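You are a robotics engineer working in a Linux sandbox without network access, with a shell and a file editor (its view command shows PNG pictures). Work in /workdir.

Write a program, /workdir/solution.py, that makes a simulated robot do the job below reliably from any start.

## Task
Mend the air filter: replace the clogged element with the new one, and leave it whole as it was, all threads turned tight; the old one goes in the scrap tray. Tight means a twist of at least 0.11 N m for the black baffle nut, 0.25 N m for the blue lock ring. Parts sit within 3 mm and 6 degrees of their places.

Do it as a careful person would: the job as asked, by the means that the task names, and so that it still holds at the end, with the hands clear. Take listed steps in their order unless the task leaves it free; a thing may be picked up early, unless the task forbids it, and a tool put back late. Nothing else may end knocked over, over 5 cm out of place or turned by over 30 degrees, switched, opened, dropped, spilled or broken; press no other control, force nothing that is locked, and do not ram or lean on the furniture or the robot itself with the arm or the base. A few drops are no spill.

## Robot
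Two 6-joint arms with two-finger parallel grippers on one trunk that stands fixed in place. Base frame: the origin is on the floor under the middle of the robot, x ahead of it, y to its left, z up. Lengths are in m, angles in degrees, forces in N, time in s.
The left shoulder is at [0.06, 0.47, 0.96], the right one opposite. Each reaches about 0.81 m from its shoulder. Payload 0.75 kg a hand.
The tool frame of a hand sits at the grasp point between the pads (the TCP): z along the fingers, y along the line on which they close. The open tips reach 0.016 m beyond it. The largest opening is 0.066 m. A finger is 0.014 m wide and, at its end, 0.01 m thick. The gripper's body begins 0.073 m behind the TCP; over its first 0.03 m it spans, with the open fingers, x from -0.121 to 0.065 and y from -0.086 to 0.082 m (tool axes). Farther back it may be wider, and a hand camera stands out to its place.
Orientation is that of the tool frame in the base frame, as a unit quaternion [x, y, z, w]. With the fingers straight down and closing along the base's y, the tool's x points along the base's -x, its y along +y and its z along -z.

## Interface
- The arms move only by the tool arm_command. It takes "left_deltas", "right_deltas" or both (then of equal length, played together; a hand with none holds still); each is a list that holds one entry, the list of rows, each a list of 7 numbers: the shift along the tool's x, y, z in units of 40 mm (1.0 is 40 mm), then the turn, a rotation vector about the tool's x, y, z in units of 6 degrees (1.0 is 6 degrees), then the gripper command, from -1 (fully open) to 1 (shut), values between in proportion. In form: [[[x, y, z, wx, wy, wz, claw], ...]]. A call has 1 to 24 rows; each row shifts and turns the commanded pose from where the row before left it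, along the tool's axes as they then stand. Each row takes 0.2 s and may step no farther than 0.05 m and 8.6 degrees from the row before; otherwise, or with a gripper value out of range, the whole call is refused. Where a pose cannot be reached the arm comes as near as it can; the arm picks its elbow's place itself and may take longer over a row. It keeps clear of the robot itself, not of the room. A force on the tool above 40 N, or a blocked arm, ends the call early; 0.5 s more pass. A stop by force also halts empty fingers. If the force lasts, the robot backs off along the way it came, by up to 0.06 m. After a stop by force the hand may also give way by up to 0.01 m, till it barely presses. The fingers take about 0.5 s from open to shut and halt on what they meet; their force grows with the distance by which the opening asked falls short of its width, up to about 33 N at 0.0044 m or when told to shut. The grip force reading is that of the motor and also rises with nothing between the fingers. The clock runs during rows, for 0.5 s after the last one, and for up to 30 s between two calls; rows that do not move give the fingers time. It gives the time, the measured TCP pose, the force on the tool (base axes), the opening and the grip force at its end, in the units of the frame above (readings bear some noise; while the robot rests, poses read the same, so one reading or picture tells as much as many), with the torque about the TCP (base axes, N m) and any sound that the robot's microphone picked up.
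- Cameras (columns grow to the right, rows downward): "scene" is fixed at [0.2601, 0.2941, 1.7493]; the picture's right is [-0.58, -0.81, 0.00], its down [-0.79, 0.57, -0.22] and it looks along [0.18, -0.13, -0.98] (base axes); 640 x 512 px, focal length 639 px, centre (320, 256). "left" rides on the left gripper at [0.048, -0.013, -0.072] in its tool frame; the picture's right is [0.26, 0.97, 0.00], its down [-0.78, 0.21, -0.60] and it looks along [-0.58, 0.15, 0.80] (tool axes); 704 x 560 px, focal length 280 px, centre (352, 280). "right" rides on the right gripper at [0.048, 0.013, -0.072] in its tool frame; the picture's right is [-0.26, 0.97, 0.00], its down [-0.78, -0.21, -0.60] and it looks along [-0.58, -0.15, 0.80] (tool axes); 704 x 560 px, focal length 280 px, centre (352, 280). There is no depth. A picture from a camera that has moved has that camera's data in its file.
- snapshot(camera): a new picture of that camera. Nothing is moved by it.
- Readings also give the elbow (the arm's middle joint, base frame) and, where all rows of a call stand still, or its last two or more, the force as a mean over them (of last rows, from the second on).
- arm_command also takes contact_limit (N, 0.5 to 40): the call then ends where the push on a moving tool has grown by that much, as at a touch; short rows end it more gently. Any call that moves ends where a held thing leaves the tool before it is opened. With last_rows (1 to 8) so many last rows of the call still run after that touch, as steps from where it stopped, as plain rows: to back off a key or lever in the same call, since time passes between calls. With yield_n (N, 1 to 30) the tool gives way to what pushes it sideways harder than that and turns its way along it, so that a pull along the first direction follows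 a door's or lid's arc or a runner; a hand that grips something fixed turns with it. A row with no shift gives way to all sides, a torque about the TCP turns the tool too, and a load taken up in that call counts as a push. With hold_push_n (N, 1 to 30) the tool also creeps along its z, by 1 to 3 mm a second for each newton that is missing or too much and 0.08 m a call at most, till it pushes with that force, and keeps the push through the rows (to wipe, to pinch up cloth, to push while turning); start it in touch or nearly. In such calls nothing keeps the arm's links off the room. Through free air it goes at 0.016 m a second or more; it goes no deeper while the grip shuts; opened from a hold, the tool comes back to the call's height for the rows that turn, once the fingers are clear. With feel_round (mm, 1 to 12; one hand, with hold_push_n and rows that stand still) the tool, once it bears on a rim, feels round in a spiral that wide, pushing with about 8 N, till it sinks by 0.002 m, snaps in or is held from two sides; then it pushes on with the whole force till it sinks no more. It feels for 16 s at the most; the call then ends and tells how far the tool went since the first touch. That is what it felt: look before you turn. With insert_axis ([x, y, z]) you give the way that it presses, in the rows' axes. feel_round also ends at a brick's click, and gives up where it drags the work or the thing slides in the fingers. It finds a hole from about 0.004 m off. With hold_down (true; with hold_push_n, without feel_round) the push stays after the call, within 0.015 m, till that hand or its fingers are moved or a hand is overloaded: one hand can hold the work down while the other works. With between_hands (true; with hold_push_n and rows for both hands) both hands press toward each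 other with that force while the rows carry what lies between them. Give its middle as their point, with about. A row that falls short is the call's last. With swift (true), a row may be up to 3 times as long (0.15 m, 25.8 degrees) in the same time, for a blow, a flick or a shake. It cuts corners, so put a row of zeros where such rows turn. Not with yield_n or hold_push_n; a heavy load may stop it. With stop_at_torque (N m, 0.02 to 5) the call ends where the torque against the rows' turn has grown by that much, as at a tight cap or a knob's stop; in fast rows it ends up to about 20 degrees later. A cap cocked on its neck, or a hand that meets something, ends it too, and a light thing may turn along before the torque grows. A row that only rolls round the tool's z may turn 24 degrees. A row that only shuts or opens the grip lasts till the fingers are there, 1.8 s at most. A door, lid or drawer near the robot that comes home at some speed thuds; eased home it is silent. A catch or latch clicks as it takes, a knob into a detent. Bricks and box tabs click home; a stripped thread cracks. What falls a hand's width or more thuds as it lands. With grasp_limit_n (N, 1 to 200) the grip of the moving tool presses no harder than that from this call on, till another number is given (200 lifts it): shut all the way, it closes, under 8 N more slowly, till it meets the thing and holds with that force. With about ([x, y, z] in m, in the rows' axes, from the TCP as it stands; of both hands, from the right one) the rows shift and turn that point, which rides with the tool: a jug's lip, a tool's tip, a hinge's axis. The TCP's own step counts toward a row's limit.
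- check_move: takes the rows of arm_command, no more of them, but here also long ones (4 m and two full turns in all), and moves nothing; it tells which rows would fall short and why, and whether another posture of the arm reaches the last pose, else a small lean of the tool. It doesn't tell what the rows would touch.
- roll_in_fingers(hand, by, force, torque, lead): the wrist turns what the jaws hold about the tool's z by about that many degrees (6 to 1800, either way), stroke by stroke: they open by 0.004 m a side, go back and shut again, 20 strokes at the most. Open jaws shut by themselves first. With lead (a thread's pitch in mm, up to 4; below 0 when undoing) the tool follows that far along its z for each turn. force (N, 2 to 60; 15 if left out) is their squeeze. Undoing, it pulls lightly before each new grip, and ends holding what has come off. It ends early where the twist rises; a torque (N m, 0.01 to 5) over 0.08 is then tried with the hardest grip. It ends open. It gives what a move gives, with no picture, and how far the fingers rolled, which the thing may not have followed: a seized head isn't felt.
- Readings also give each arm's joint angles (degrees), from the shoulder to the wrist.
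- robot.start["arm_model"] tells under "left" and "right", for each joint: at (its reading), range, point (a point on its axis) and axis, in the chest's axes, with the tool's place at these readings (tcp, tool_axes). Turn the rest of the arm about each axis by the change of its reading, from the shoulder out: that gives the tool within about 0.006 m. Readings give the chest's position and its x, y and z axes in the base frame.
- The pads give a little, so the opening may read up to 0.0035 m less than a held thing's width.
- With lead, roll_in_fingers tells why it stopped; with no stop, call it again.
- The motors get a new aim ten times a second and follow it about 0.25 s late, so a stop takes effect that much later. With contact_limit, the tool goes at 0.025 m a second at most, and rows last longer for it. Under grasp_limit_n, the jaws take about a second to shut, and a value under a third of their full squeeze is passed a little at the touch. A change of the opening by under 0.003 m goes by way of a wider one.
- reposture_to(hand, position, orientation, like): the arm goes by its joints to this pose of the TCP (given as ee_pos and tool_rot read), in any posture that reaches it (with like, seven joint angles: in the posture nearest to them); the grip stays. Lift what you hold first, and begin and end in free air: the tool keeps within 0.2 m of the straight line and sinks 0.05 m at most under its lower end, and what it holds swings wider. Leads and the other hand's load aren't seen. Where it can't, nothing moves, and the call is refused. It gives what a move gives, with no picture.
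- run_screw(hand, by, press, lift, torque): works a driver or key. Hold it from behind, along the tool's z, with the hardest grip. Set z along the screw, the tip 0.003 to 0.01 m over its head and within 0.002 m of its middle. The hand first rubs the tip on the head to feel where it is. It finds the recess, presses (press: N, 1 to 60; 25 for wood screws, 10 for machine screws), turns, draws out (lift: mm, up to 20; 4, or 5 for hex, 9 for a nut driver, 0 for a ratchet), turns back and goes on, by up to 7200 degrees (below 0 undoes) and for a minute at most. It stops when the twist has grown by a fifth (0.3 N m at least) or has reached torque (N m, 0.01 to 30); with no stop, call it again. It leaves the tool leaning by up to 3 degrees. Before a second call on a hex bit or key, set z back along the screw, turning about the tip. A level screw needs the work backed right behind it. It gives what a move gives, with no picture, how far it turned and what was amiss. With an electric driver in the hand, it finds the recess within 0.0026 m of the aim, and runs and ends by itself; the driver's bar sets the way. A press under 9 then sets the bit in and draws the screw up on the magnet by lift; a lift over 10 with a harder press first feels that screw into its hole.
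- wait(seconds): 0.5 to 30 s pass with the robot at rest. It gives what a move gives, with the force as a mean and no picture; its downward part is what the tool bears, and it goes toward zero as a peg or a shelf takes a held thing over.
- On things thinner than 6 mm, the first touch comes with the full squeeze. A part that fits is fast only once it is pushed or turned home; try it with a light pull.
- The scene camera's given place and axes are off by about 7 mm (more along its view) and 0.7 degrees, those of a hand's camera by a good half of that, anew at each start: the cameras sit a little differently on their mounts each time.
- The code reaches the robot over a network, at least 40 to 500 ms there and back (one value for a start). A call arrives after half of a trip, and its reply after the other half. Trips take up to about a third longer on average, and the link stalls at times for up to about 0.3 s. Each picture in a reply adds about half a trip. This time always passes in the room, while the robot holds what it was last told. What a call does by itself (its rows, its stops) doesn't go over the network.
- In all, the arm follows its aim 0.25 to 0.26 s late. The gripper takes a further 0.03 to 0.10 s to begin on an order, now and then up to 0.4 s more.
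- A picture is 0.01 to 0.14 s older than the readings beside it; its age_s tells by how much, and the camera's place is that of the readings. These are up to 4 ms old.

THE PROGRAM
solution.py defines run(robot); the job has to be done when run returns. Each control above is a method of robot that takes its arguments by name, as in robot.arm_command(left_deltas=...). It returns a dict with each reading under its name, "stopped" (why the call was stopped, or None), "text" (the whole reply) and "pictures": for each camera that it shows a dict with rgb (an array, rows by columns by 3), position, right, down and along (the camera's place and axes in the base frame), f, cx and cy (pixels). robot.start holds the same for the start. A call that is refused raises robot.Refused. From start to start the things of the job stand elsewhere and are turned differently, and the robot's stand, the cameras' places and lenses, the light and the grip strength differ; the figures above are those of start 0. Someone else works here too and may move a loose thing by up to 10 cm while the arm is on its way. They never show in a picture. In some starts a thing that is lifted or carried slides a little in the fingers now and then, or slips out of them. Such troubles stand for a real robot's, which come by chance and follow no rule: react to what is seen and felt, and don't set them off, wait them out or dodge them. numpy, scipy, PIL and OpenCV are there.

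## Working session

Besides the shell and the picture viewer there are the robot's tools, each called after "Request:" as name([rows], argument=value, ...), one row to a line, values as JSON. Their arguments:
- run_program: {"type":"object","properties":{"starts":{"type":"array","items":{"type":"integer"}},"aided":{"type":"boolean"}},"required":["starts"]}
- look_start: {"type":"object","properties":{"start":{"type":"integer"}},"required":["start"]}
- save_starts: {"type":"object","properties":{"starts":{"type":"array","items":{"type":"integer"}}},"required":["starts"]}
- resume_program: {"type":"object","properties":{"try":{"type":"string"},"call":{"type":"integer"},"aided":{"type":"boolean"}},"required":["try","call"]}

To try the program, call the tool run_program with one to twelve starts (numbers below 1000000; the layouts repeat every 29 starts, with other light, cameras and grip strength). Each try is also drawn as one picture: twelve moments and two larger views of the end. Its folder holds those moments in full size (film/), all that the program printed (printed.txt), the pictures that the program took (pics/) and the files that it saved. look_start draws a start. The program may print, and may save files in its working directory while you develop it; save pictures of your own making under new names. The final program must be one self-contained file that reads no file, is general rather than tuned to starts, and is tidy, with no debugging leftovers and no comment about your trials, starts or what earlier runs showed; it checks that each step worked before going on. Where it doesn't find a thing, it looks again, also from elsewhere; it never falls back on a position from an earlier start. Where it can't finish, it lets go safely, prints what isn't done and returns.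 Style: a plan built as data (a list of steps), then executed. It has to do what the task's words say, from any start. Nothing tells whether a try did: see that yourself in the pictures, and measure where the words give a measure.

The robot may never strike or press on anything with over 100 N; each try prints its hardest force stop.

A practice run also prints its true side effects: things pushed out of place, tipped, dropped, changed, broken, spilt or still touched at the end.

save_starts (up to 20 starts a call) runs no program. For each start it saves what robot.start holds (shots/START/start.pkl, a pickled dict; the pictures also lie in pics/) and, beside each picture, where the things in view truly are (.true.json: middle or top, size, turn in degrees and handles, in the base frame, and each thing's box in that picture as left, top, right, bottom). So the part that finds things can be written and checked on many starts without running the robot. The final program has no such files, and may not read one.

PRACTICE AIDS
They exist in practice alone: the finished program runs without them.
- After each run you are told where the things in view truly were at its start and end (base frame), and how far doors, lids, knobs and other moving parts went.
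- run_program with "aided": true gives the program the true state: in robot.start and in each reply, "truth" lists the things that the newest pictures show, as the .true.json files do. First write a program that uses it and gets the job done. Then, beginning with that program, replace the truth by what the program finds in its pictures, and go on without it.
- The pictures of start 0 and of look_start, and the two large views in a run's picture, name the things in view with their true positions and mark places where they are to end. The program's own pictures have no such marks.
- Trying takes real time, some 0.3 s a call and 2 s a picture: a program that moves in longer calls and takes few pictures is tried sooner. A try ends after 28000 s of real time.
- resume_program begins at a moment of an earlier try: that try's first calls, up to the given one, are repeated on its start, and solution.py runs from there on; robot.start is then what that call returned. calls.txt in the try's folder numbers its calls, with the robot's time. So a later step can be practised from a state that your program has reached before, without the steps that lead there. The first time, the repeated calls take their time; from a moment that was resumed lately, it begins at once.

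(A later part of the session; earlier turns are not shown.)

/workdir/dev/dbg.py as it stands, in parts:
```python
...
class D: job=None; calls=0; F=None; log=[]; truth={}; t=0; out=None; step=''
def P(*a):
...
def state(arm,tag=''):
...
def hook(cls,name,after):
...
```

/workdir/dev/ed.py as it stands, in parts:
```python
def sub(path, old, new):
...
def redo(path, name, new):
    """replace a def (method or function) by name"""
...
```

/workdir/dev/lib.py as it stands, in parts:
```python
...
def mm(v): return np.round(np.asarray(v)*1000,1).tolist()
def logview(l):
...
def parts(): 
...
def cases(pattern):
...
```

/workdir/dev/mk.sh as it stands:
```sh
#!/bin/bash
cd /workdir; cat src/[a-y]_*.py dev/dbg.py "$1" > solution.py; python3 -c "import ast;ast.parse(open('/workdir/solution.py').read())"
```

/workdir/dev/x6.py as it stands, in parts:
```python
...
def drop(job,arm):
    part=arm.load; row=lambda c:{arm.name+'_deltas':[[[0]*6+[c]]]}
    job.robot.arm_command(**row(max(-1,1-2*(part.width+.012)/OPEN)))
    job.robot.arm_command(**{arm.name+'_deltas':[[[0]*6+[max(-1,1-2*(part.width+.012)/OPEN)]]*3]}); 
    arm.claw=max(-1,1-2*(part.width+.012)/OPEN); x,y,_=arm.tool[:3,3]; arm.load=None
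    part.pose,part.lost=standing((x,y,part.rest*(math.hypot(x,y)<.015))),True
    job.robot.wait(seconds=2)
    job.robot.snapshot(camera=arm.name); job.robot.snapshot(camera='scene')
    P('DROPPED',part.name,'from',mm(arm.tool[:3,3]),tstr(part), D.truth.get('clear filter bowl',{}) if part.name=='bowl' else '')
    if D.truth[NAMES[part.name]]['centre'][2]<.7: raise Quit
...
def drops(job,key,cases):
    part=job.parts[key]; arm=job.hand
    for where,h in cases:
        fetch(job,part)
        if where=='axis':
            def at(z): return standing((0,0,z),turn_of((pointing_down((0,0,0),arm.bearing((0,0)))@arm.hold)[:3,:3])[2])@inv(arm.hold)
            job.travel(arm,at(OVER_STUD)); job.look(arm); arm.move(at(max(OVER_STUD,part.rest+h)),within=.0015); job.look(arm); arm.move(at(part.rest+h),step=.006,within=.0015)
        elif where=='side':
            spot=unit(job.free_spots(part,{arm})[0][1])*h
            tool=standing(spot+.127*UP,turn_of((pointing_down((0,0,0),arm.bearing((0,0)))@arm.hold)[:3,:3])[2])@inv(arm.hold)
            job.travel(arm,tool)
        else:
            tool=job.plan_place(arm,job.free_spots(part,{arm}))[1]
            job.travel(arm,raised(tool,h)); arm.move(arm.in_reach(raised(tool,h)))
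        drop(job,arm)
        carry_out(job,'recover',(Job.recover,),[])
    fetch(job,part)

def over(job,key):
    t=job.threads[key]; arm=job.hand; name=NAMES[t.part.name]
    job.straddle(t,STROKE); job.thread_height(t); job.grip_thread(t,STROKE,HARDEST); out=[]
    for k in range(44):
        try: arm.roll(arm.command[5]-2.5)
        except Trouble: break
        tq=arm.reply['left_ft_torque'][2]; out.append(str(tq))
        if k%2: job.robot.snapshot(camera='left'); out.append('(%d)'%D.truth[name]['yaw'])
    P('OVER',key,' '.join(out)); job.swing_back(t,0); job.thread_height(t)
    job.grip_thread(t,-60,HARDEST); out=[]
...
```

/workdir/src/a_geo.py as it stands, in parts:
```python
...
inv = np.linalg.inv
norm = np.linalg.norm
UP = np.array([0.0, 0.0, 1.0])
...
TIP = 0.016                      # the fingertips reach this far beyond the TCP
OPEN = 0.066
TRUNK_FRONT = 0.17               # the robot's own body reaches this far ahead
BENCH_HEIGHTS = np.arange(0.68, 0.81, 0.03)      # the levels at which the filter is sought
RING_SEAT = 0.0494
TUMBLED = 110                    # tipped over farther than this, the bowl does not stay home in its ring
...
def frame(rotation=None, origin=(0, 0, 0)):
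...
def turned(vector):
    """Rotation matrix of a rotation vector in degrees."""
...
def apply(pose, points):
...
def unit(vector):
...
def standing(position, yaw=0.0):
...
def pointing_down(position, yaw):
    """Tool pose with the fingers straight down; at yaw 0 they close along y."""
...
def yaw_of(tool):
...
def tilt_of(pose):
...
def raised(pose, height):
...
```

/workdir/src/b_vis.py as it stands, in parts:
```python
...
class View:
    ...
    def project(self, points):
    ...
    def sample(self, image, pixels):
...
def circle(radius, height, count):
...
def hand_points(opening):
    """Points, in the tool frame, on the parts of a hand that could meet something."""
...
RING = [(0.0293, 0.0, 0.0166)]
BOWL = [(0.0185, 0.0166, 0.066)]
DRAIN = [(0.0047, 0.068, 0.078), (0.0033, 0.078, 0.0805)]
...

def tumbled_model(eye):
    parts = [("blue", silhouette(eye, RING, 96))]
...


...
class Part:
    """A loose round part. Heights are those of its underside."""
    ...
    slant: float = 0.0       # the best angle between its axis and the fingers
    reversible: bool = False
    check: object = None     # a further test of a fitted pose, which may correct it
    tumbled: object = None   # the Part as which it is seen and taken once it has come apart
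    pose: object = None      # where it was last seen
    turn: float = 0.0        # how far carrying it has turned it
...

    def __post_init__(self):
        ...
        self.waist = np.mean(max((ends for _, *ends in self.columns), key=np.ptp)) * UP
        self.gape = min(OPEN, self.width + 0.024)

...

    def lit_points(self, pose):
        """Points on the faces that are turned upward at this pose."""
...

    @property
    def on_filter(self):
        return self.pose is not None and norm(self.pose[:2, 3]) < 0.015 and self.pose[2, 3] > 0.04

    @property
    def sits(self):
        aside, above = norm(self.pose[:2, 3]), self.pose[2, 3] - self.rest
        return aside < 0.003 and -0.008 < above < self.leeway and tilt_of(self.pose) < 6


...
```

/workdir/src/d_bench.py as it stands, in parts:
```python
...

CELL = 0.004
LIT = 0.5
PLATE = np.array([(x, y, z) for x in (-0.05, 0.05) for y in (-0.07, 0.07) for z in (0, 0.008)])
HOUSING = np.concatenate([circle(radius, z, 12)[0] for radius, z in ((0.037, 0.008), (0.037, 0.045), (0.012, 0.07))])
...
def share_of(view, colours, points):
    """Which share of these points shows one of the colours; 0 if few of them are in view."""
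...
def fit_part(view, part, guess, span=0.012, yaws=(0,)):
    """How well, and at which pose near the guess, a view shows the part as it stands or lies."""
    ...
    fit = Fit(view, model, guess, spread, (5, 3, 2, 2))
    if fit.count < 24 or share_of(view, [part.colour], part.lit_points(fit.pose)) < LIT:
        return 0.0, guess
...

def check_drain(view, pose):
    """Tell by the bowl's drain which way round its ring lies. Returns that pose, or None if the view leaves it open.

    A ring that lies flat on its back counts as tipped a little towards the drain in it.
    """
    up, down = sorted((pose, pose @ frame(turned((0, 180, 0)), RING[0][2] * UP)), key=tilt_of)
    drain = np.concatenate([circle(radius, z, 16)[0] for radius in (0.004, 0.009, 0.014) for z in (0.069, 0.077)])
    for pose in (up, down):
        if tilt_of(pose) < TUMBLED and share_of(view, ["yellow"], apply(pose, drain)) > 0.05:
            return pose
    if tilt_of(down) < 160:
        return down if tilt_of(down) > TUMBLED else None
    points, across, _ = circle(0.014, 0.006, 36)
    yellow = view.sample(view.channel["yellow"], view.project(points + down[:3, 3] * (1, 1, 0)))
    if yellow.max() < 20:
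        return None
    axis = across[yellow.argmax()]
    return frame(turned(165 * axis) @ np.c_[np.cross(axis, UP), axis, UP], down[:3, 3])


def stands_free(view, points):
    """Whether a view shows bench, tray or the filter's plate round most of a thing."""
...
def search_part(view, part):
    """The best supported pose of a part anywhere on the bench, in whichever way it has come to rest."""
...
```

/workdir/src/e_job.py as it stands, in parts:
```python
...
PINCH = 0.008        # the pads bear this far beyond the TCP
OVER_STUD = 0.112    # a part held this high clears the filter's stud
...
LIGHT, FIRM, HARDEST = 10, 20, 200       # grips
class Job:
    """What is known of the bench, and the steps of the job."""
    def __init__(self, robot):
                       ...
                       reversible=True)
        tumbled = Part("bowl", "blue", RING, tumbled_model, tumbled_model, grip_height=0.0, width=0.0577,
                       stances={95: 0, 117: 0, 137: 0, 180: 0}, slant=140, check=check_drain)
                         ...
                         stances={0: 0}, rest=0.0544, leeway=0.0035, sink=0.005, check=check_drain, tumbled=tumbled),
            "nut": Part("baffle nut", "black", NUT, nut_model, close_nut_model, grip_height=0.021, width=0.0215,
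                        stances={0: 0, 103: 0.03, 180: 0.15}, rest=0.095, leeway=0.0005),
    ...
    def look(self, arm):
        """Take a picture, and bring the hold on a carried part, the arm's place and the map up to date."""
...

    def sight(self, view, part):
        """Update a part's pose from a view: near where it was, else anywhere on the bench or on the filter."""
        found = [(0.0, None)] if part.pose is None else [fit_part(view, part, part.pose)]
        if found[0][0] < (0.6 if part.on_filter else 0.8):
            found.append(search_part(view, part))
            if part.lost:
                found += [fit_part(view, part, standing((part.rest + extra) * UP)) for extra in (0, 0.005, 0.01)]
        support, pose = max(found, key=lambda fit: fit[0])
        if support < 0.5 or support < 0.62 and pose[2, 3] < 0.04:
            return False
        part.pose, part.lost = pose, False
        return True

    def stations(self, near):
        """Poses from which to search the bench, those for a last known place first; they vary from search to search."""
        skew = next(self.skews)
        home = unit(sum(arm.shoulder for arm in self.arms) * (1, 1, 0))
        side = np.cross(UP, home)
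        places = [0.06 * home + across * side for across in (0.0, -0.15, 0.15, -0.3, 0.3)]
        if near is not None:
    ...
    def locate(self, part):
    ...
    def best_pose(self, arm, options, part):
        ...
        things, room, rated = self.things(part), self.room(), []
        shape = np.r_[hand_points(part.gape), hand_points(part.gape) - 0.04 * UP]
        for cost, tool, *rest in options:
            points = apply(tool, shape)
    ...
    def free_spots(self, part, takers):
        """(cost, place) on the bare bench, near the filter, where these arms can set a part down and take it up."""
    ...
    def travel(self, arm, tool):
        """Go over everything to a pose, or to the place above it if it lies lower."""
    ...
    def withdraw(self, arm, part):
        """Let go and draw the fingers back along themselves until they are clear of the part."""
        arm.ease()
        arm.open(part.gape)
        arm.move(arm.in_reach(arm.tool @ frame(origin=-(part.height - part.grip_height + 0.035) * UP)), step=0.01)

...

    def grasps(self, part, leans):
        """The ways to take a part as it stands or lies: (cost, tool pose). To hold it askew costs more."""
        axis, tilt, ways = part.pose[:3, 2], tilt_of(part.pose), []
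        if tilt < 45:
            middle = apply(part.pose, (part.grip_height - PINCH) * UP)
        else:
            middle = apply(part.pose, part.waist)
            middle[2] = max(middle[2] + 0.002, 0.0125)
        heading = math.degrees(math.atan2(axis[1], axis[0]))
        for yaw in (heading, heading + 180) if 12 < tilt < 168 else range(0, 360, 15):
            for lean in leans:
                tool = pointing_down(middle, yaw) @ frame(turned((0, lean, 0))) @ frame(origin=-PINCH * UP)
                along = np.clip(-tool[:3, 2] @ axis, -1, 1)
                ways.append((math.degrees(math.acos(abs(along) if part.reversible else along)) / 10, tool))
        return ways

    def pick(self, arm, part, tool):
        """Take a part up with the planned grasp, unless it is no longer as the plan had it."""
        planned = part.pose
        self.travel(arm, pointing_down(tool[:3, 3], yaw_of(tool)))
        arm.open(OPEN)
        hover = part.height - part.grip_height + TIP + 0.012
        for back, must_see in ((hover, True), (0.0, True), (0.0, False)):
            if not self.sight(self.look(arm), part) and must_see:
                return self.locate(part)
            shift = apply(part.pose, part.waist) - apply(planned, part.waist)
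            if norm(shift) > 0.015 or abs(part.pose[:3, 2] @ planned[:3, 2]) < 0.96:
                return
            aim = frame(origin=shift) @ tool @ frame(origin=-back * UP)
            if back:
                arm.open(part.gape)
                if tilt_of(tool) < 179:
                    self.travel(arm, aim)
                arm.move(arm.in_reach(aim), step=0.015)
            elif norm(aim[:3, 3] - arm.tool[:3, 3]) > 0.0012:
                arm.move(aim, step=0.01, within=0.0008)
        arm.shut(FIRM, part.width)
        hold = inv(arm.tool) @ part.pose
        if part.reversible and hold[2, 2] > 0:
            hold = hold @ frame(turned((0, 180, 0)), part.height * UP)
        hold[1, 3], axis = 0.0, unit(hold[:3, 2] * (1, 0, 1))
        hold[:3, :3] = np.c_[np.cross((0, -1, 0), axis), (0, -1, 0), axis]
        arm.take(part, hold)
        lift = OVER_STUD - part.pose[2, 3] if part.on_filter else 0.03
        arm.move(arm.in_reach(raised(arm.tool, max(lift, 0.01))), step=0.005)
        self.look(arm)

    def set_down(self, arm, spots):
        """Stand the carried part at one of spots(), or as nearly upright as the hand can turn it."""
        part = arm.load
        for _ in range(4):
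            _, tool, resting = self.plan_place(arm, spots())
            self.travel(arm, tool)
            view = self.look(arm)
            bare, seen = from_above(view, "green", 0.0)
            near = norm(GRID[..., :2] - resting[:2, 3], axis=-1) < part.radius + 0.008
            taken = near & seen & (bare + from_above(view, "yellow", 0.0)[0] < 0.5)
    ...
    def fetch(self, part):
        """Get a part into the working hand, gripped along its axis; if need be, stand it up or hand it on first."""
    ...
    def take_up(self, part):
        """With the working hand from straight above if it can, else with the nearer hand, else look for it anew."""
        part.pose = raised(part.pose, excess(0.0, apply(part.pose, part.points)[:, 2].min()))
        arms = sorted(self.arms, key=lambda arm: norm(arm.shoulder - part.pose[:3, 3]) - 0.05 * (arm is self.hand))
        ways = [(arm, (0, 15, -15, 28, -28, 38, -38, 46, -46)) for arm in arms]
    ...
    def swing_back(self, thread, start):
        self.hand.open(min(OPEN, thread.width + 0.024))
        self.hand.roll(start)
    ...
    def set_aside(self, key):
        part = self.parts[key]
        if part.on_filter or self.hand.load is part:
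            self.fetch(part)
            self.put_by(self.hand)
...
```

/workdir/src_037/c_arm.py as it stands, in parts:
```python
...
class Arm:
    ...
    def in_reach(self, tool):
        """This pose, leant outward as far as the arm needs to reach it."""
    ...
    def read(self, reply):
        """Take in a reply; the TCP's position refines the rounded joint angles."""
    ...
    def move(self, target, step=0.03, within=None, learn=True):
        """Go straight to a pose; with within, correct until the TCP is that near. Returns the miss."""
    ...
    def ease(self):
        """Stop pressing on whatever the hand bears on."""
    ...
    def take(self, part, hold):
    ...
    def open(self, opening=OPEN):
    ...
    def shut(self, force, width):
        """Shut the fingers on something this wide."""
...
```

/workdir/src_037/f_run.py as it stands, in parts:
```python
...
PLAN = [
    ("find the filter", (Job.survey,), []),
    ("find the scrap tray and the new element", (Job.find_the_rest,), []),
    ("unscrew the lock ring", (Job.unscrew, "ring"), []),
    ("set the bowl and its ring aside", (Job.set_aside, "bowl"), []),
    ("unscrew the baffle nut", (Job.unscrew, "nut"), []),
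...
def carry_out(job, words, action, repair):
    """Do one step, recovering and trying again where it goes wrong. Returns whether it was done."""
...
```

```bash
cd /workdir; cat > /tmp/e.py <<'E'
exec(open('/workdir/dev/ed.py').read())
sub(D,'CELL = 0.004\nLIT = 0.5\n','CELL = 0.004\n')
sub(D,'part.lit_points(fit.pose)) < LIT:','part.lit_points(fit.pose)) < part.coloured:')
redo(D,'check_drain','''
def check_drain(view, pose):
    """Tell by the bowl's drain which way round its ring lies. Returns that pose, or None if the view leaves it open.

    A ring that lies flat on its back counts as tipped a little towards the drain in it.
    """
    up, down = sorted((pose, pose @ frame(turned((0, 180, 0)), RING[0][2] * UP)), key=tilt_of)
    play = 1 + 2.5 * norm(pose[:2, 2])       # a lying bowl sits askew in its ring
    drain = np.concatenate([circle(play * radius, z, 16)[0] for radius in (0.001, 0.0025, 0.004) for z in (0.07, 0.076)])
    for pose in (up, down):
        if tilt_of(pose) < TUMBLED and share_of(view, ["yellow"], apply(pose, drain)) > 0.5 / play ** 2:
            return pose
    if tilt_of(down) < 160:
        return down if tilt_of(down) > TUMBLED else None
    points, across, _ = circle(0.014, 0.006, 36)
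    yellow = view.sample(view.channel["yellow"], view.project(points + down[:3, 3] * (1, 1, 0)))
    if yellow.max() < 12:
        return None
    axis = across[yellow.argmax()]
    return frame(turned(165 * axis) @ np.c_[np.cross(axis, UP), axis, UP], down[:3, 3])
''')
sub(B,'''    reversible: bool = False
    check: object = None     # a further test of a fitted pose, which may correct it
    tumbled: object = None   # the Part as which it is seen and taken once it has come apart
''','''    coloured: float = 0.5    # the least share of it that shows its colour
    reversible: bool = False
    ring: object = None      # the loose ring round it, by which it is seen once it has fallen over
''')
sub(B,'self.gape = min(OPEN, self.width + 0.024)','self.gape = min(OPEN, self.width + GAPE)')
sub(A,'OPEN = 0.066\n','OPEN = 0.066\nGAPE = 0.024                     # the fingers open this much wider than what they take\n')
sub(B,'''    @property
    def on_filter(self):
''','''    @property
    def handle(self):
        """What to take it by."""
        return self.ring if self.ring and tilt_of(self.pose) > TUMBLED else self

    @property
    def on_filter(self):
''')
s=open(E).read(); i=s.index('        tumbled = Part('); j=s.index('            "nut": Part(')
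open(E,'w').write(s[:i]+'''        ring = Part("lock ring", "blue", RING, loose_ring_model, loose_ring_model, grip_height=0.0, width=0.0577,
                    stances=dict.fromkeys((95, 117, 137, 180), 0.03), slant=140, coloured=0.25)
        self.parts = {
            "bowl": Part("bowl", "blue", RING + BOWL + DRAIN, bowl_model, bowl_model, grip_height=0.050, width=0.0368,
                         stances={0: 0}, rest=0.0544, leeway=0.0035, sink=0.005, ring=ring),
'''+s[j:])
sub(B,'def tumbled_model(','def loose_ring_model(')
redo(E,'sight','''
    def sight(self, view, part):
        """Update a part's pose from a view: near where it was, else anywhere on the bench or on the filter."""
        found = [(0.0, None)]
        if part.pose is not None:
            found = [fit_part(view, part.ring if part.ring and tilt_of(part.pose) > 45 else part, part.pose)]
        if found[0][0] < (0.6 if part.on_filter else 0.8):
            found += [search_part(view, shape) for shape in (part, part.ring) if shape]
            if part.lost:
                found += [fit_part(view, part, standing((part.rest + extra) * UP)) for extra in (0, 0.005, 0.01)]
        support, pose = max(found, key=lambda fit: fit[0])
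        if support < 0.5 or support < 0.62 and pose[2, 3] < 0.04:
            return False
        if part.ring:
            pose = check_drain(view, pose)
        if pose is not None:
            part.pose, part.lost = pose, False
        return pose is not None
''')
sub(E,'''        shape = np.r_[hand_points(part.gape), hand_points(part.gape) - 0.04 * UP]
''','''        shape = hand_points(part.handle.gape)
        shape = np.r_[shape, shape - 0.04 * UP]
        if arm.load:
            shape = np.r_[shape, [apply(arm.hold, part.height * UP)]]
''')
sub(E,'''        arm.ease()
        arm.open(part.gape)
''','''        arm.ease()
        arm.open(arm.opening + GAPE)
''')
sub(E,'self.hand.open(min(OPEN, thread.width + 0.024))','self.hand.open(thread.width + GAPE)')
redo(E,'grasps','''
    def grasps(self, part, leans):
        """The ways to take a part as it stands or lies: (cost, tool pose). To hold it askew costs more."""
        axis, tilt, ways = part.pose[:3, 2], tilt_of(part.pose), []
        if tilt < 45:
            middle = apply(part.pose, (part.grip_height - PINCH) * UP)
        else:
            middle = apply(part.pose, part.handle.waist)
            middle[2] = max(middle[2] + 0.002, 0.0125)
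        heading = math.degrees(math.atan2(axis[1], axis[0]))
        for yaw in (heading, heading + 180) if 12 < tilt < 168 else range(0, 360, 15):
            for lean in leans:
                tool = pointing_down(middle, yaw) @ frame(turned((0, lean, 0))) @ frame(origin=-PINCH * UP)
                along = np.clip(-tool[:3, 2] @ axis, -1, 1)
                slant = math.degrees(math.acos(abs(along) if part.reversible else along))
                ways.append((abs(slant - part.handle.slant) / 10, tool))
        return ways
''')
redo(E,'pick','''
    def pick(self, arm, part, tool):
        """Take a part up with the planned grasp, unless it is no longer as the plan had it."""
        planned, handle = part.pose, part.handle
        self.travel(arm, pointing_down(tool[:3, 3], yaw_of(tool)))
        arm.open(OPEN)
        hover = handle.height - handle.grip_height + TIP + 0.012
        for back, must_see in ((hover, True), (0.0, True), (0.0, False)):
            if not self.sight(self.look(arm), part) and must_see:
                return self.locate(part)
            shift = apply(part.pose, handle.waist) - apply(planned, handle.waist)
            if norm(shift) > 0.015 or abs(part.pose[:3, 2] @ planned[:3, 2]) < 0.96:
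                return
            aim = frame(origin=shift) @ tool @ frame(origin=-back * UP)
            if back:
                arm.open(handle.gape)
                if tilt_of(tool) < 179:
                    self.travel(arm, aim)
                arm.move(arm.in_reach(aim), step=0.015)
            elif norm(aim[:3, 3] - arm.tool[:3, 3]) > 0.0012:
                arm.move(aim, step=0.01, within=0.0008)
        arm.shut(FIRM, handle.width)
        hold = inv(arm.tool) @ part.pose
        if part.reversible and hold[2, 2] > 0:
            hold = hold @ frame(turned((0, 180, 0)), part.height * UP)
        hold[1, 3], axis = 0.0, unit(hold[:3, 2] * (1, 0, 1))
        hold[:3, :3] = np.c_[np.cross((0, -1, 0), axis), (0, -1, 0), axis]
        arm.take(part, hold)
        if handle is part:
            lift = OVER_STUD - part.pose[2, 3] if part.on_filter else 0.03
            arm.move(arm.in_reach(raised(arm.tool, max(lift, 0.01))), step=0.005)
        else:
            self.upend(arm)
        self.look(arm)

    def upend(self, arm):
        """Lift the held ring with its open side turned up, so that the bowl slides home in it."""
        pose = arm.tool @ arm.hold
        pose = pose @ frame(turned((0, np.sign(arm.slant) * (172 - tilt_of(pose)), 0)))
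        for height in (0.045, 0.095):
            arm.move(arm.in_reach(raised(pose, height - pose[2, 3]) @ inv(arm.hold)), step=0.005)
''')
sub(E,'apply(part.pose, part.points)[:, 2].min()))\n        arms','apply(part.pose, part.handle.points)[:, 2].min()))\n        arms')
sub(E,'''        if part.on_filter or self.hand.load is part:
            self.fetch(part)''','''        if part.on_filter or self.hand.load is part or tilt_of(part.pose) > 12:
            self.fetch(part)''')
E
python3 /tmp/e.py; grep -n "part.gape\|tumbled\|\.check" src/*.py
cat > /tmp/t2.py <<'E'
# regression: upright bowl sightings, old vs new
exec(open('/workdir/dev/lib.py').read())
job=parts(); bowl=job.parts['bowl']
CS=[c for c in cases('03[3-5]*')+cases('026*') if c['key']=='bowl' and c['kind']=='sight' and c['tilt']<5]
print(len(CS)); bad=0; sh=[]
drain = np.concatenate([circle(radius, z, 16)[0] for radius in (0.001, 0.0025, 0.004) for z in (0.07, 0.076)])
for c in CS:
    v=logview(c['l']); s,p=fit_part(v,bowl,standing(c['p']))
    if s<.6: continue
    q=check_drain(v,p); x=share_of(v,['yellow'],apply(p,drain)); sh.append(x)
    if q is None or tilt_of(q)>10 or x<.7: print(c['run'],c['i'],mm(c['p']),'s %.2f'%s,'share %.2f'%x,None if q is None else tilt_of(q),'d %.2f'%norm(v.pose[:3,3]-c['p']))
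print(len(sh),np.percentile(sh,[0,5,50]))
E
python3 /tmp/t2.py
```

```text
196
196 [0.72 0.79 0.99]
```

```bash
cd /workdir; python3 - <<'E'
s=open('dev/x6.py').read()
s=s[:s.index('def over(job,key)')]
s=s.replace("tstr(part), D.truth.get('clear filter bowl',{}) if part.name=='bowl' else '')","tstr(part), bstr())")
s=s.replace("spot=unit(job.free_spots(part,{arm})[0][1])*h","spots=job.free_spots(part,{arm}); spot=unit(spots[RNG.integers(min(3,len(spots)))][1])*h")
s+='''
def bstr():
    b=D.truth.get('clear filter bowl')
    return '' if not b else f"BOWL {mm(np.array(b['centre'])-(*D.F,.74))} tilt {b['tilt']}"
_tstr=tstr
def tstr(part): return _tstr(part)+(' '+bstr() if part.name=='bowl' and D.F is not None else '')
hook(Job,'upend',lambda job,r,arm:state(arm,'  upended'))
SEED=0
def exp(job):
    global RNG
    RNG=np.random.default_rng(SEED+int(abs(job.hand.state[9])*1000))
    for step in PLAN0[2:3]: assert carry_out(job,*step)
    try: drops(job,'bowl',[('side',r) for r in RNG.uniform(.035,.08,3)])
    except Quit: P('QUIT')
_hunt=Job.hunt
def hunt(job,*a):
    try: return _hunt(job,*a)
    except Trouble: raise Quit
Job.hunt=hunt
Job.exp=exp; PLAN0=PLAN[:]
PLAN[2:]=[('exp',(exp,),[])]
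Job.let_go=lambda job:None
ATTEMPTS=3
'''
open('dev/x10.py','w').write(s)
E
dev/mk.sh dev/x10.py
```

```text
(no output)
```

Request:
run_program(starts=[1,3,12,14], aided=true)

```text
start 1: the program ran to its end; ended at 849 s after 403 calls; force stops 0; side effects: none; picture: runs/038_start1/film.png
truly, at the start (base frame, m): yellow swirl ring middle [0.415, 0.08, 0.796], turned -90.0 degrees; new element middle [0.521, -0.148, 0.755], turned -175.0 degrees; clear filter bowl middle [0.415, 0.08, 0.831], turned -90.0 degrees; black baffle nut middle [0.415, 0.08, 0.836], turned -90.0 degrees; blue lock ring middle [0.415, 0.08, 0.797], turned -90.0 degrees; clogged element middle [0.415, 0.08, 0.814], turned -90.0 degrees; filter scrap top [0.378, 0.295, 0.744], turned -73.0 degrees; scrap tray middle [0.378, 0.295, 0.754], turned -73.0 degrees; leaflet middle [0.659, 0.03, 0.873], turned -89.0 degrees
truly, at the end (base frame, m): yellow swirl ring middle [0.415, 0.08, 0.796], turned -90.0 degrees; new element middle [0.521, -0.148, 0.755], turned -175.0 degrees; clear filter bowl middle [0.5, 0.319, 0.768], turned -158.0 degrees; black baffle nut middle [0.415, 0.08, 0.836], turned -90.0 degrees; blue lock ring middle [0.509, 0.326, 0.748], turned 132.0 degrees; clogged element middle [0.415, 0.08, 0.814], turned -90.0 degrees; filter scrap top [0.377, 0.299, 0.744], turned -75.0 degrees; scrap tray middle [0.377, 0.299, 0.754], turned -75.0 degrees; green abrasive flap middle [0.381, -0.494, 0.766], turned 0.0 degrees; blue abrasive flap middle [0.445, -0.494, 0.766], turned 0.0 degrees; blue abrasive flap middle [0.381, -0.54, 0.766], turned 0.0 degrees; red abrasive flap middle [0.445, -0.54, 0.766], turned 0.0 degrees; red abrasive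 flap middle [0.381, -0.586, 0.766], turned 0.0 degrees; red abrasive flap middle [0.509, -0.494, 0.766], turned 0.0 degrees; cream flap holder middle [0.445, -0.54, 0.747], turned -90.0 degrees; green abrasive flap middle [0.445, -0.586, 0.766], turned 0.0 degrees
Trying to fetch: the left hand cannot reach [-0.09  0.1   0.03].
Trying to fetch: the bowl could not be taken up.
Trying to fetch: the bowl could not be taken up.
The filter is mended and the clogged element is in the scrap tray.

start 3: the program ran to its end; ended at 644 s after 251 calls; force stops 0; side effects: none; picture: runs/038_start3/film.png
truly, at the start (base frame, m): yellow swirl ring middle [0.465, 0.13, 0.796], turned -90.0 degrees; new element middle [0.353, -0.074, 0.755], turned -121.0 degrees; clear filter bowl middle [0.465, 0.13, 0.831], turned -90.0 degrees; black baffle nut middle [0.465, 0.13, 0.836], turned -90.0 degrees; blue lock ring middle [0.465, 0.13, 0.797], turned -90.0 degrees; clogged element middle [0.465, 0.13, 0.814], turned -90.0 degrees; filter scrap top [0.371, 0.384, 0.744], turned -84.0 degrees; scrap tray middle [0.371, 0.384, 0.754], turned -84.0 degrees
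truly, at the end (base frame, m): new element middle [0.353, -0.074, 0.755], turned -121.0 degrees; clear filter bowl middle [0.321, 0.135, 0.76], turned 175.0 degrees; blue lock ring middle [0.362, 0.115, 0.768], turned -121.0 degrees; filter scrap top [0.371, 0.384, 0.744], turned -84.0 degrees; scrap tray middle [0.371, 0.384, 0.754], turned -84.0 degrees; blue abrasive flap middle [0.495, -0.444, 0.766], turned 0.0 degrees; cream flap holder middle [0.495, -0.49, 0.747], turned -90.0 degrees; leaflet middle [0.792, 0.104, 0.873], turned -74.0 degrees
The filter is mended and the clogged element is in the scrap tray.

start 12: the program ran to its end; ended at 1298 s after 668 calls; force stops 0; side effects: none; picture: runs/038_start12/film.png
truly, at the start (base frame, m): yellow swirl ring middle [0.315, 0.08, 0.796], turned -90.0 degrees; new element middle [0.407, 0.06, 0.755], turned 43.0 degrees; clear filter bowl middle [0.315, 0.08, 0.831], turned -90.0 degrees; black baffle nut middle [0.315, 0.08, 0.836], turned -90.0 degrees; blue lock ring middle [0.315, 0.08, 0.797], turned -90.0 degrees; clogged element middle [0.315, 0.08, 0.814], turned -90.0 degrees; filter scrap top [0.376, 0.272, 0.744], turned -70.0 degrees; leaflet middle [0.642, -0.049, 0.873], turned -108.0 degrees; scrap tray middle [0.376, 0.272, 0.754], turned -70.0 degrees
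truly, at the end (base frame, m): yellow swirl ring middle [0.315, 0.08, 0.796], turned -90.0 degrees; new element middle [0.446, 0.049, 0.755], turned -13.0 degrees; clear filter bowl middle [0.409, 0.111, 0.768], turned -114.0 degrees; black baffle nut middle [0.315, 0.08, 0.836], turned -90.0 degrees; blue lock ring middle [0.416, 0.12, 0.748], turned -170.0 degrees; clogged element middle [0.315, 0.08, 0.814], turned -90.0 degrees; filter scrap top [0.376, 0.272, 0.744], turned -70.0 degrees; blue abrasive flap middle [0.345, -0.494, 0.766], turned 0.0 degrees; red abrasive flap middle [0.409, -0.494, 0.766], turned 0.0 degrees; green abrasive flap middle [0.281, -0.494, 0.766], turned 0.0 degrees; red abrasive flap middle [0.345, -0.54, 0.766], turned 0.0 degrees; blue abrasive flap middle [0.409, -0.54, 0.766], turned 0.0 degrees; blue abrasive flap middle [0.281, -0.54, 0.766], turned 0.0 degrees; cream flap holder middle [0.345, -0.54, 0.747], turned -90.0 degrees; green abrasive flap middle [0.345, -0.586, 0.766], turned 0.0 degrees; scrap tray middle [0.376, 0.272, 0.754], turned -70.0 degrees
Trying to fetch: the bowl could not be taken up.
Trying to fetch: the bowl could not be taken up.
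Trying to fetch: the bowl could not be taken up.
The filter is mended and the clogged element is in the scrap tray.

start 14: the program ran to its end; ended at 243 s after 137 calls; force stops 0; side effects: none; picture: runs/038_start14/film.png
truly, at the start (base frame, m): yellow swirl ring middle [0.415, 0.13, 0.796], turned -90.0 degrees; new element middle [0.375, 0.04, 0.755], turned 125.0 degrees; clear filter bowl middle [0.415, 0.13, 0.831], turned -90.0 degrees; black baffle nut middle [0.415, 0.13, 0.836], turned -90.0 degrees; blue lock ring middle [0.415, 0.13, 0.797], turned -90.0 degrees; clogged element middle [0.415, 0.13, 0.814], turned -90.0 degrees; filter scrap top [0.497, 0.355, 0.744], turned -97.0 degrees; scrap tray middle [0.497, 0.355, 0.754], turned -97.0 degrees
truly, at the end (base frame, m): yellow swirl ring middle [0.415, 0.13, 0.796], turned -90.0 degrees; new element middle [0.375, 0.04, 0.755], turned 125.0 degrees; clear filter bowl middle [0.387, 0.296, 0.769], turned 48.0 degrees; black baffle nut middle [0.415, 0.13, 0.836], turned -90.0 degrees; blue lock ring middle [0.389, 0.306, 0.748], turned 43.0 degrees; clogged element middle [0.415, 0.13, 0.814], turned -90.0 degrees; filter scrap top [0.497, 0.355, 0.744], turned -97.0 degrees; green abrasive flap middle [0.381, -0.444, 0.766], turned 0.0 degrees; blue abrasive flap middle [0.381, -0.49, 0.766], turned 0.0 degrees; blue abrasive flap middle [0.445, -0.444, 0.766], turned 0.0 degrees; red abrasive flap middle [0.445, -0.49, 0.766], turned 0.0 degrees; scrap tray middle [0.497, 0.355, 0.754], turned -97.0 degrees; red abrasive flap middle [0.381, -0.536, 0.766], turned 0.0 degrees; green abrasive flap middle [0.445, -0.536, 0.766], turned 0.0 degrees; red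 abrasive flap middle [0.509, -0.444, 0.766], turned 0.0 degrees; cream flap holder middle [0.445, -0.49, 0.747], turned -90.0 degrees
Neither hand can reach the bowl where it is seen.
Neither hand can reach the bowl where it is seen.
Neither hand can reach the bowl where it is seen.
Neither hand can reach the bowl where it is seen.
Neither hand can reach the bowl where it is seen.
Neither hand can reach the bowl where it is seen.
Trying to fetch: the bowl could not be taken up.
Neither hand can reach the bowl where it is seen.
Neither hand can reach the bowl where it is seen.
Neither hand can reach the bowl where it is seen.
Neither hand can reach the bowl where it is seen.
Neither hand can reach the bowl where it is seen.
Neither hand can reach the bowl where it is seen.
Trying to fetch: the bowl could not be taken up.
Neither hand can reach the bowl where it is seen.
Neither hand can reach the bowl where it is seen.
Neither hand can reach the bowl where it is seen.
Neither hand can reach the bowl where it is seen.
Neither hand can reach the bowl where it is seen.
Neither hand can reach the bowl where it is seen.
Trying to fetch: the bowl could not be taken up.
The filter is mended and the clogged element is in the scrap tray.
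```

```bash
cd /workdir; for s in 1 3; do echo == $s; awk '/DROPPED/{f=1} f' runs/038_start$s/dbg.txt | grep -v "jump\|text:" | cut -c1-175 | sed 's/ yaw [-0-9.]* BOWL/ B/' | head -48; done
```

```text
== 1
157/78 DROPPED bowl from [21.1, 67.8, 184.2]  TRUE [-87.0, 108.0] foot 0 tilt 177 B [-97.0, 100.0, 28.0] tilt 131 BOWL [-97.0, 100.0, 28.0] tilt 131
162/83   #18 sight bowl False [21.1, 67.8, 0.0] tilt 0.0  TRUE [-87.0, 108.0] foot 0 tilt 177 B [-97.0, 100.0, 28.0] tilt 131
165/85   #19 sight bowl False [21.1, 67.8, 0.0] tilt 0.0  TRUE [-87.0, 108.0] foot 0 tilt 177 B [-97.0, 100.0, 28.0] tilt 131
175/87   #20 sight bowl True [-87.5, 102.4, 18.9] tilt 139.1  TRUE [-87.0, 108.0] foot 0 tilt 177 B [-97.0, 100.0, 28.0] tilt 131
175/87  recovered
184/90   #21 sight bowl True [-87.0, 107.6, 18.0] tilt 165.0  TRUE [-87.0, 108.0] foot 0 tilt 177 B [-97.0, 100.0, 28.0] tilt 131
184/90  pick bowl left False [-86.7, 107.8, 35.4] yaw -98 lean 0
193/93   #22 sight bowl True [-87.7, 107.1, 18.2] tilt 165.0  TRUE [-87.0, 108.0] foot 0 tilt 177 B [-97.0, 100.0, 28.0] tilt 131
199/97   #23 sight bowl True [-86.7, 106.6, 19.5] tilt 165.0  TRUE [-87.0, 108.0] foot 0 tilt 177 B [-97.0, 100.0, 28.0] tilt 131
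203/99   #24 sight bowl True [-85.3, 107.9, 2.3] tilt 0.8  TRUE [-87.0, 108.0] foot 0 tilt 177 B [-97.0, 100.0, 28.0] tilt 131
208/101    shut l [-83.4, 108.7, 19.9] lean 15.1 q6 64.3 lag [-0.0, -0.1, 0.1, -0.1, 0.0, 0.1] op 56.8 19.7 Tz 0.12 
208/101 TROUBLE in upend the left hand cannot reach [-0.09  0.1   0.03]
217/107   #25 hold [-2.7, 0.0, 17.5] 15.8 s 0.48 at [-15.7, 20.4, 178.7] tilt 15.6  TRUE [-18.0, 21.0] foot 168 tilt 162 B [-27.0, 20.0, 195.0] tilt 127
222/109   #26 hold [-2.7, 0.0, 17.5] 15.8 s 0.51 at [-18.1, 16.9, 181.5] tilt 15.6  TRUE [-17.0, 20.0] foot 171 tilt 162 B [-17.0, 29.0, 198.0] tilt 127
226/111   #27 hold [-2.7, 0.0, 17.5] 15.8 s 0.49 at [-16.0, 17.6, 181.7] tilt 15.7  TRUE [-17.0, 20.0] foot 172 tilt 162 B [-24.0, 26.0, 198.0] tilt 127
226/111  recovered
226/111   place cost -20.5 [96.1, 244.1, 0.4] tilt 0.8 yaw 30 lean 15
232/113   #28 hold [-2.7, 0.0, 17.5] 15.8 s 0.50 at [96.6, 244.1, 131.7] tilt 0.2  TRUE [95.0, 246.0] foot 129 tilt 178 B [90.0, 243.0, 150.0] tilt 143
236/115   #29 hold [-2.7, 0.0, 17.5] 15.8 s 0.50 at [96.2, 243.1, 20.6] tilt 0.6  TRUE [93.0, 246.0] foot 18 tilt 177 B [88.0, 242.0, 39.0] tilt 143
240/116   press aim [97.8, 245.0, 18.1] l [98.1, 244.6, 19.1] lean 15.2 q6 39.6 lag [-0.0, 0.3, 0.2, -0.1, -0.6, -0.1] op 56.7 19.8 Tz -0.07 
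245/120   #30 sight bowl False [96.4, 243.6, 1.5] tilt 0.7  TRUE [94.0, 246.0] foot 0 tilt 180 B [85.0, 239.0, 28.0] tilt 131
253/123   #31 sight bowl False [96.4, 243.6, 1.5] tilt 0.7  TRUE [94.0, 246.0] foot 0 tilt 180 B [85.0, 239.0, 28.0] tilt 131
258/125   #32 sight bowl False [96.4, 243.6, 1.5] tilt 0.7  TRUE [94.0, 246.0] foot 0 tilt 180 B [85.0, 239.0, 28.0] tilt 131
262/127   #33 sight bowl True [99.2, 243.6, 14.3] tilt 165.0  TRUE [94.0, 246.0] foot 0 tilt 180 B [85.0, 239.0, 28.0] tilt 131
268/130   #34 sight bowl True [94.9, 242.0, 17.4] tilt 165.0  TRUE [94.0, 246.0] foot 0 tilt 180 B [85.0, 239.0, 28.0] tilt 131
274/134   #35 sight bowl False [94.9, 242.0, 17.4] tilt 165.0  TRUE [94.0, 246.0] foot 0 tilt 180 B [85.0, 239.0, 28.0] tilt 131
283/137   #36 sight bowl True [97.8, 245.1, 13.5] tilt 165.0  TRUE [94.0, 246.0] foot 0 tilt 180 B [85.0, 239.0, 28.0] tilt 131
283/137  pick bowl left False [104.8, 245.7, 24.7] yaw 20 lean 28
290/140   #37 sight bowl True [95.7, 242.2, 16.3] tilt 165.0  TRUE [94.0, 246.0] foot 0 tilt 180 B [85.0, 239.0, 28.0] tilt 131
296/144   #38 sight bowl False [95.7, 242.2, 16.3] tilt 165.0  TRUE [94.0, 246.0] foot 0 tilt 180 B [85.0, 239.0, 28.0] tilt 131
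304/147   #39 sight bowl False [95.7, 242.2, 16.3] tilt 165.0  TRUE [94.0, 246.0] foot 0 tilt 180 B [85.0, 239.0, 28.0] tilt 131
310/149   #40 sight bowl True [95.1, 245.0, 15.0] tilt 165.0  TRUE [94.0, 246.0] foot 0 tilt 180 B [85.0, 239.0, 28.0] tilt 131
310/149  pick bowl left False [103.3, 247.2, 24.7] yaw 20 lean 28
315/152   #41 sight bowl True [96.3, 241.8, 16.6] tilt 165.0  TRUE [94.0, 246.0] foot 0 tilt 180 B [85.0, 239.0, 28.0] tilt 131
322/156   #42 sight bowl False [96.3, 241.8, 16.6] tilt 165.0  TRUE [94.0, 246.0] foot 0 tilt 180 B [85.0, 239.0, 28.0] tilt 131
331/159   #43 sight bowl False [96.3, 241.8, 16.6] tilt 165.0  TRUE [94.0, 246.0] foot 0 tilt 180 B [85.0, 239.0, 28.0] tilt 131
336/161   #44 sight bowl False [96.3, 241.8, 16.6] tilt 165.0  TRUE [94.0, 246.0] foot 0 tilt 180 B [85.0, 239.0, 28.0] tilt 131
340/163   #45 sight bowl True [98.9, 243.7, 13.6] tilt 165.0  TRUE [94.0, 246.0] foot 0 tilt 180 B [85.0, 239.0, 28.0] tilt 131
340/163  pick bowl left False [99.6, 248.8, 24.7] yaw 40 lean 28
346/166   #46 sight bowl True [95.3, 241.3, 17.4] tilt 165.0  TRUE [94.0, 246.0] foot 0 tilt 180 B [85.0, 239.0, 28.0] tilt 131
352/170   #47 sight bowl False [95.3, 241.3, 17.4] tilt 165.0  TRUE [94.0, 246.0] foot 0 tilt 180 B [85.0, 239.0, 28.0] tilt 131
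361/173   #48 sight bowl True [97.7, 245.1, 13.7] tilt 165.0  TRUE [94.0, 246.0] foot 0 tilt 180 B [85.0, 239.0, 28.0] tilt 131
361/173  pick bowl left False [104.5, 245.7, 24.7] yaw 20 lean 28
368/176   #49 sight bowl True [95.9, 242.0, 16.3] tilt 165.0  TRUE [94.0, 246.0] foot 0 tilt 180 B [85.0, 239.0, 28.0] tilt 131
375/180   #50 sight bowl False [95.9, 242.0, 16.3] tilt 165.0  TRUE [94.0, 246.0] foot 0 tilt 180 B [85.0, 239.0, 28.0] tilt 131
383/183   #51 sight bowl False [95.9, 242.0, 16.3] tilt 165.0  TRUE [94.0, 246.0] foot 0 tilt 180 B [85.0, 239.0, 28.0] tilt 131
389/185   #52 sight bowl True [94.6, 245.1, 14.3] tilt 165.0  TRUE [94.0, 246.0] foot 0 tilt 180 B [85.0, 239.0, 28.0] tilt 131
389/185  pick bowl left False [102.8, 248.1, 24.7] yaw 30 lean 28
== 3
182/80 DROPPED bowl from [4.9, 37.5, 182.2]  TRUE [-1.0, 71.0] foot -2 tilt 126 B [10.0, 94.0, 24.0] tilt 113 BOWL [10.0, 94.0, 24.0] tilt 113
188/85   #18 sight bowl True [-4.0, 65.0, 40.0] tilt 125.6  TRUE [-1.0, 71.0] foot -2 tilt 126 B [10.0, 94.0, 24.0] tilt 113
188/85  recovered
195/88   #19 sight bowl True [-4.6, 64.4, 40.1] tilt 126.4  TRUE [-1.0, 71.0] foot -2 tilt 126 B [10.0, 94.0, 24.0] tilt 113
200/91   #20 sight bowl True [-4.7, 64.1, 41.1] tilt 126.5  TRUE [-1.0, 71.0] foot -2 tilt 126 B [10.0, 94.0, 24.0] tilt 113
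213/98   #21 sight bowl True [-4.3, 63.8, 41.9] tilt 127.2  TRUE [-1.0, 71.0] foot -2 tilt 126 B [10.0, 94.0, 24.0] tilt 113
216/99    shut l [-0.6, 69.8, 46.9] lean 0.2 q6 -79.5 lag [-0.1, 0.0, 0.1, -0.1, 0.0, 0.1] op 57.8 15.5 Tz 0.03 
223/101   upended l [-1.1, 71.2, 89.5] lean 44.7 q6 -118.6 lag [0.1, -0.3, 0.1, 0.2, 0.0, -0.2] op 57.8 16.0 Tz -0.19 
223/102   #22 hold [-7.1, 0.0, 5.0] 127.2 s 0.18 at [-5.0, 63.6, 90.9] tilt 171.8  TRUE [-4.0, 66.0] foot 42 tilt 127 B [8.0, 90.0, 59.0] tilt 127
223/102  pick bowl left True [-1.0, 71.0, 45.1] yaw -117 lean 0
223/102   place cost -1.6 [31.1, 156.1, 29.1] tilt 83.2 yaw 30 lean 44
238/106   #23 hold [-7.1, 0.0, 5.0] 127.2 s 0.15 at [32.8, 154.5, 190.3] tilt 82.5  TRUE [25.0, 150.0] foot 161 tilt 37 B [7.0, 142.0, 211.0] tilt 49
238/106   place cost 0.4 [65.8, 285.8, 29.1] tilt 83.2 yaw 45 lean 44
244/108   #24 hold [-7.1, 0.0, 5.0] 127.2 s 0.19 at [68.0, 284.3, 154.1] tilt 82.8  TRUE [61.0, 277.0] foot 122 tilt 38 B [45.0, 264.0, 173.0] tilt 50
244/108   place cost 2.2 [-92.9, 92.1, 29.1] tilt 83.2 yaw 30 lean 44
250/110   #25 hold [-7.1, 0.0, 5.0] 127.2 s 0.14 at [-94.0, 95.4, 158.6] tilt 83.9  TRUE [-102.0, 91.0] foot 128 tilt 39 B [-120.0, 82.0, 178.0] tilt 51
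250/110   place cost 2.8 [27.1, 408.1, 29.1] tilt 83.2 yaw 30 lean 44
258/112   #26 hold [-7.1, 0.0, 5.0] 127.2 s 0.11 at [31.1, 403.8, 155.2] tilt 82.8  TRUE [24.0, 399.0] foot 123 tilt 37 B [6.0, 391.0, 173.0] tilt 50
262/114   #27 hold [-7.1, 0.0, 5.0] 127.2 s 0.19 at [28.3, 407.0, 49.1] tilt 83.0  TRUE [20.0, 402.0] foot 17 tilt 38 B [2.0, 393.0, 67.0] tilt 50
270/117   press aim [25.7, 407.3, 37.6] l [27.5, 406.2, 31.8] lean 43.9 q6 18.9 lag [0.1, 0.2, 0.4, -0.3, -0.4, -0.1] op 57.8 15.9 Tz -0.04 
276/121   #28 sight bowl True [41.6, 409.7, 3.4] tilt 1.6  TRUE [41.0, 408.0] foot 0 tilt 0 B [42.0, 408.0, 39.0] tilt 0
285/125   #29 sight bowl True [40.3, 408.9, 3.7] tilt 0.6  TRUE [41.0, 408.0] foot 0 tilt 0 B [42.0, 408.0, 39.0] tilt 0
289/128   #30 sight bowl True [41.0, 409.1, 3.5] tilt 1.2  TRUE [41.0, 408.0] foot 0 tilt 0 B [42.0, 408.0, 39.0] tilt 0
296/132   #31 sight bowl True [41.7, 409.5, 2.2] tilt 1.4  TRUE [41.0, 408.0] foot 0 tilt 0 B [42.0, 408.0, 39.0] tilt 0
309/138    shut l [40.9, 408.8, 52.5] lean 0.0 q6 -5.0 lag [0.0, 0.0, 0.1, -0.0, -0.1, -0.1] op 36.6 16.4 Tz -0.06 
312/140   #32 hold [-1.1, 0.8, 52.9] -1.4 s 0.81 at [41.7, 409.3, 29.4] tilt 1.4  TRUE [41.0, 409.0] foot 27 tilt 0 B [41.0, 408.0, 70.0] tilt 0
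312/140  pick bowl left True [42.8, 409.6, 53.4] yaw -0 lean 0
312/140 FETCHED  TRUE [41.0, 409.0] foot 27 tilt 0 B [41.0, 408.0, 70.0] tilt 0 [-1.1, 0.8, 52.9] slant -1.4
327/147 DROPPED bowl from [-45.9, -15.0, 183.2]  TRUE [-105.0, -32.0] foot -6 tilt 117 B [-123.0, -39.0, 23.0] tilt 108 BOWL [-123.0, -39.0, 23.0] tilt 108
345/158   #36 sight bowl True [-98.4, -29.5, 32.3] tilt 117.3  TRUE [-105.0, -32.0] foot -6 tilt 117 B [-123.0, -39.0, 23.0] tilt 108
345/158  recovered
354/161   #37 sight bowl True [-98.5, -29.2, 32.6] tilt 117.5  TRUE [-105.0, -32.0] foot -6 tilt 117 B [-123.0, -39.0, 23.0] tilt 108
359/164   #38 sight bowl True [-98.8, -28.9, 33.5] tilt 117.4  TRUE [-105.0, -32.0] foot -6 tilt 117 B [-123.0, -39.0, 23.0] tilt 108
362/166   #39 sight bowl True [-98.7, -28.9, 34.0] tilt 117.5  TRUE [-105.0, -32.0] foot -6 tilt 117 B [-123.0, -39.0, 23.0] tilt 108
377/173    shut l [-105.0, -31.2, 38.9] lean 0.2 q6 -103.7 lag [-0.0, -0.1, 0.0, 0.2, 0.1, 0.0] op 58.0 16.7 Tz 0.04 
385/175   upended l [-106.3, -31.5, 90.4] lean 54.4 q6 -48.4 lag [-0.0, -0.0, -0.2, 0.1, 0.3, -0.2] op 58.0 16.1 Tz -0.12 
385/176   #40 hold [6.7, 0.0, 4.9] -117.4 s 0.17 at [-98.9, -28.7, 93.1] tilt 171.8  TRUE [-99.0, -29.0] foot 52 tilt 129 B [-120.0, -37.0, 62.0] tilt 134
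385/176  pick bowl left True [-105.3, -32.2, 39.8] yaw -159 lean 0
385/176   place cost -1.5 [-127.8, -14.5, 26.6] tilt 65.4 yaw 60 lean 52
401/180   #41 hold [6.7, 0.0, 4.9] -117.4 s 0.23 at [-127.3, -15.3, 195.1] tilt 65.2  TRUE [-123.0, -9.0] foot 174 tilt 22 yaw -105.0 
406/182   #42 hold [6.7, 0.0, 4.9] -117.4 s 0.24 at [-126.2, -14.6, 49.9] tilt 65.1  TRUE [-122.0, -7.0] foot 29 tilt 21 B [-144.0, 6.0, 20.0] tilt 97
411/183   press aim [-127.6, -14.3, 35.0] l [-121.9, -15.8, 55.0] lean 52.6 q6 141.9 lag [-0.2, 2.3, -0.2, 1.3, -1.4, 1.8] op 58.3 16.8 Tz 0.3 
416/187   #43 sight bowl False [-121.9, -16.0, 46.6] tilt 64.8  TRUE [-103.0, -15.0] foot -10 tilt 90 B [-144.0, 5.0, 20.0] tilt 97
428/191   #44 sight bowl False [-121.9, -16.0, 46.6] tilt 64.8  TRUE [-103.0, -15.0] foot -10 tilt 90 B [-144.0, 5.0, 20.0] tilt 97
434/193   #45 sight bowl False [-121.9, -16.0, 46.6] tilt 64.8  TRUE [-103.0, -15.0] foot -10 tilt 90 B [-144.0, 5.0, 20.0] tilt 97
441/195   #46 sight bowl True [-95.5, -17.1, 34.5] tilt 131.8  TRUE [-103.0, -15.0] foot -10 tilt 90 B [-144.0, 5.0, 20.0] tilt 97
454/198   #47 sight bowl False [-95.5, -17.1, 34.5] tilt 131.8  TRUE [-103.0, -15.0] foot -10 tilt 90 B [-144.0, 5.0, 20.0] tilt 97
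464/201   #48 sight bowl False [-95.5, -17.1, 34.5] tilt 131.8  TRUE [-103.0, -15.0] foot -10 tilt 90 B [-144.0, 5.0, 20.0] tilt 97
```

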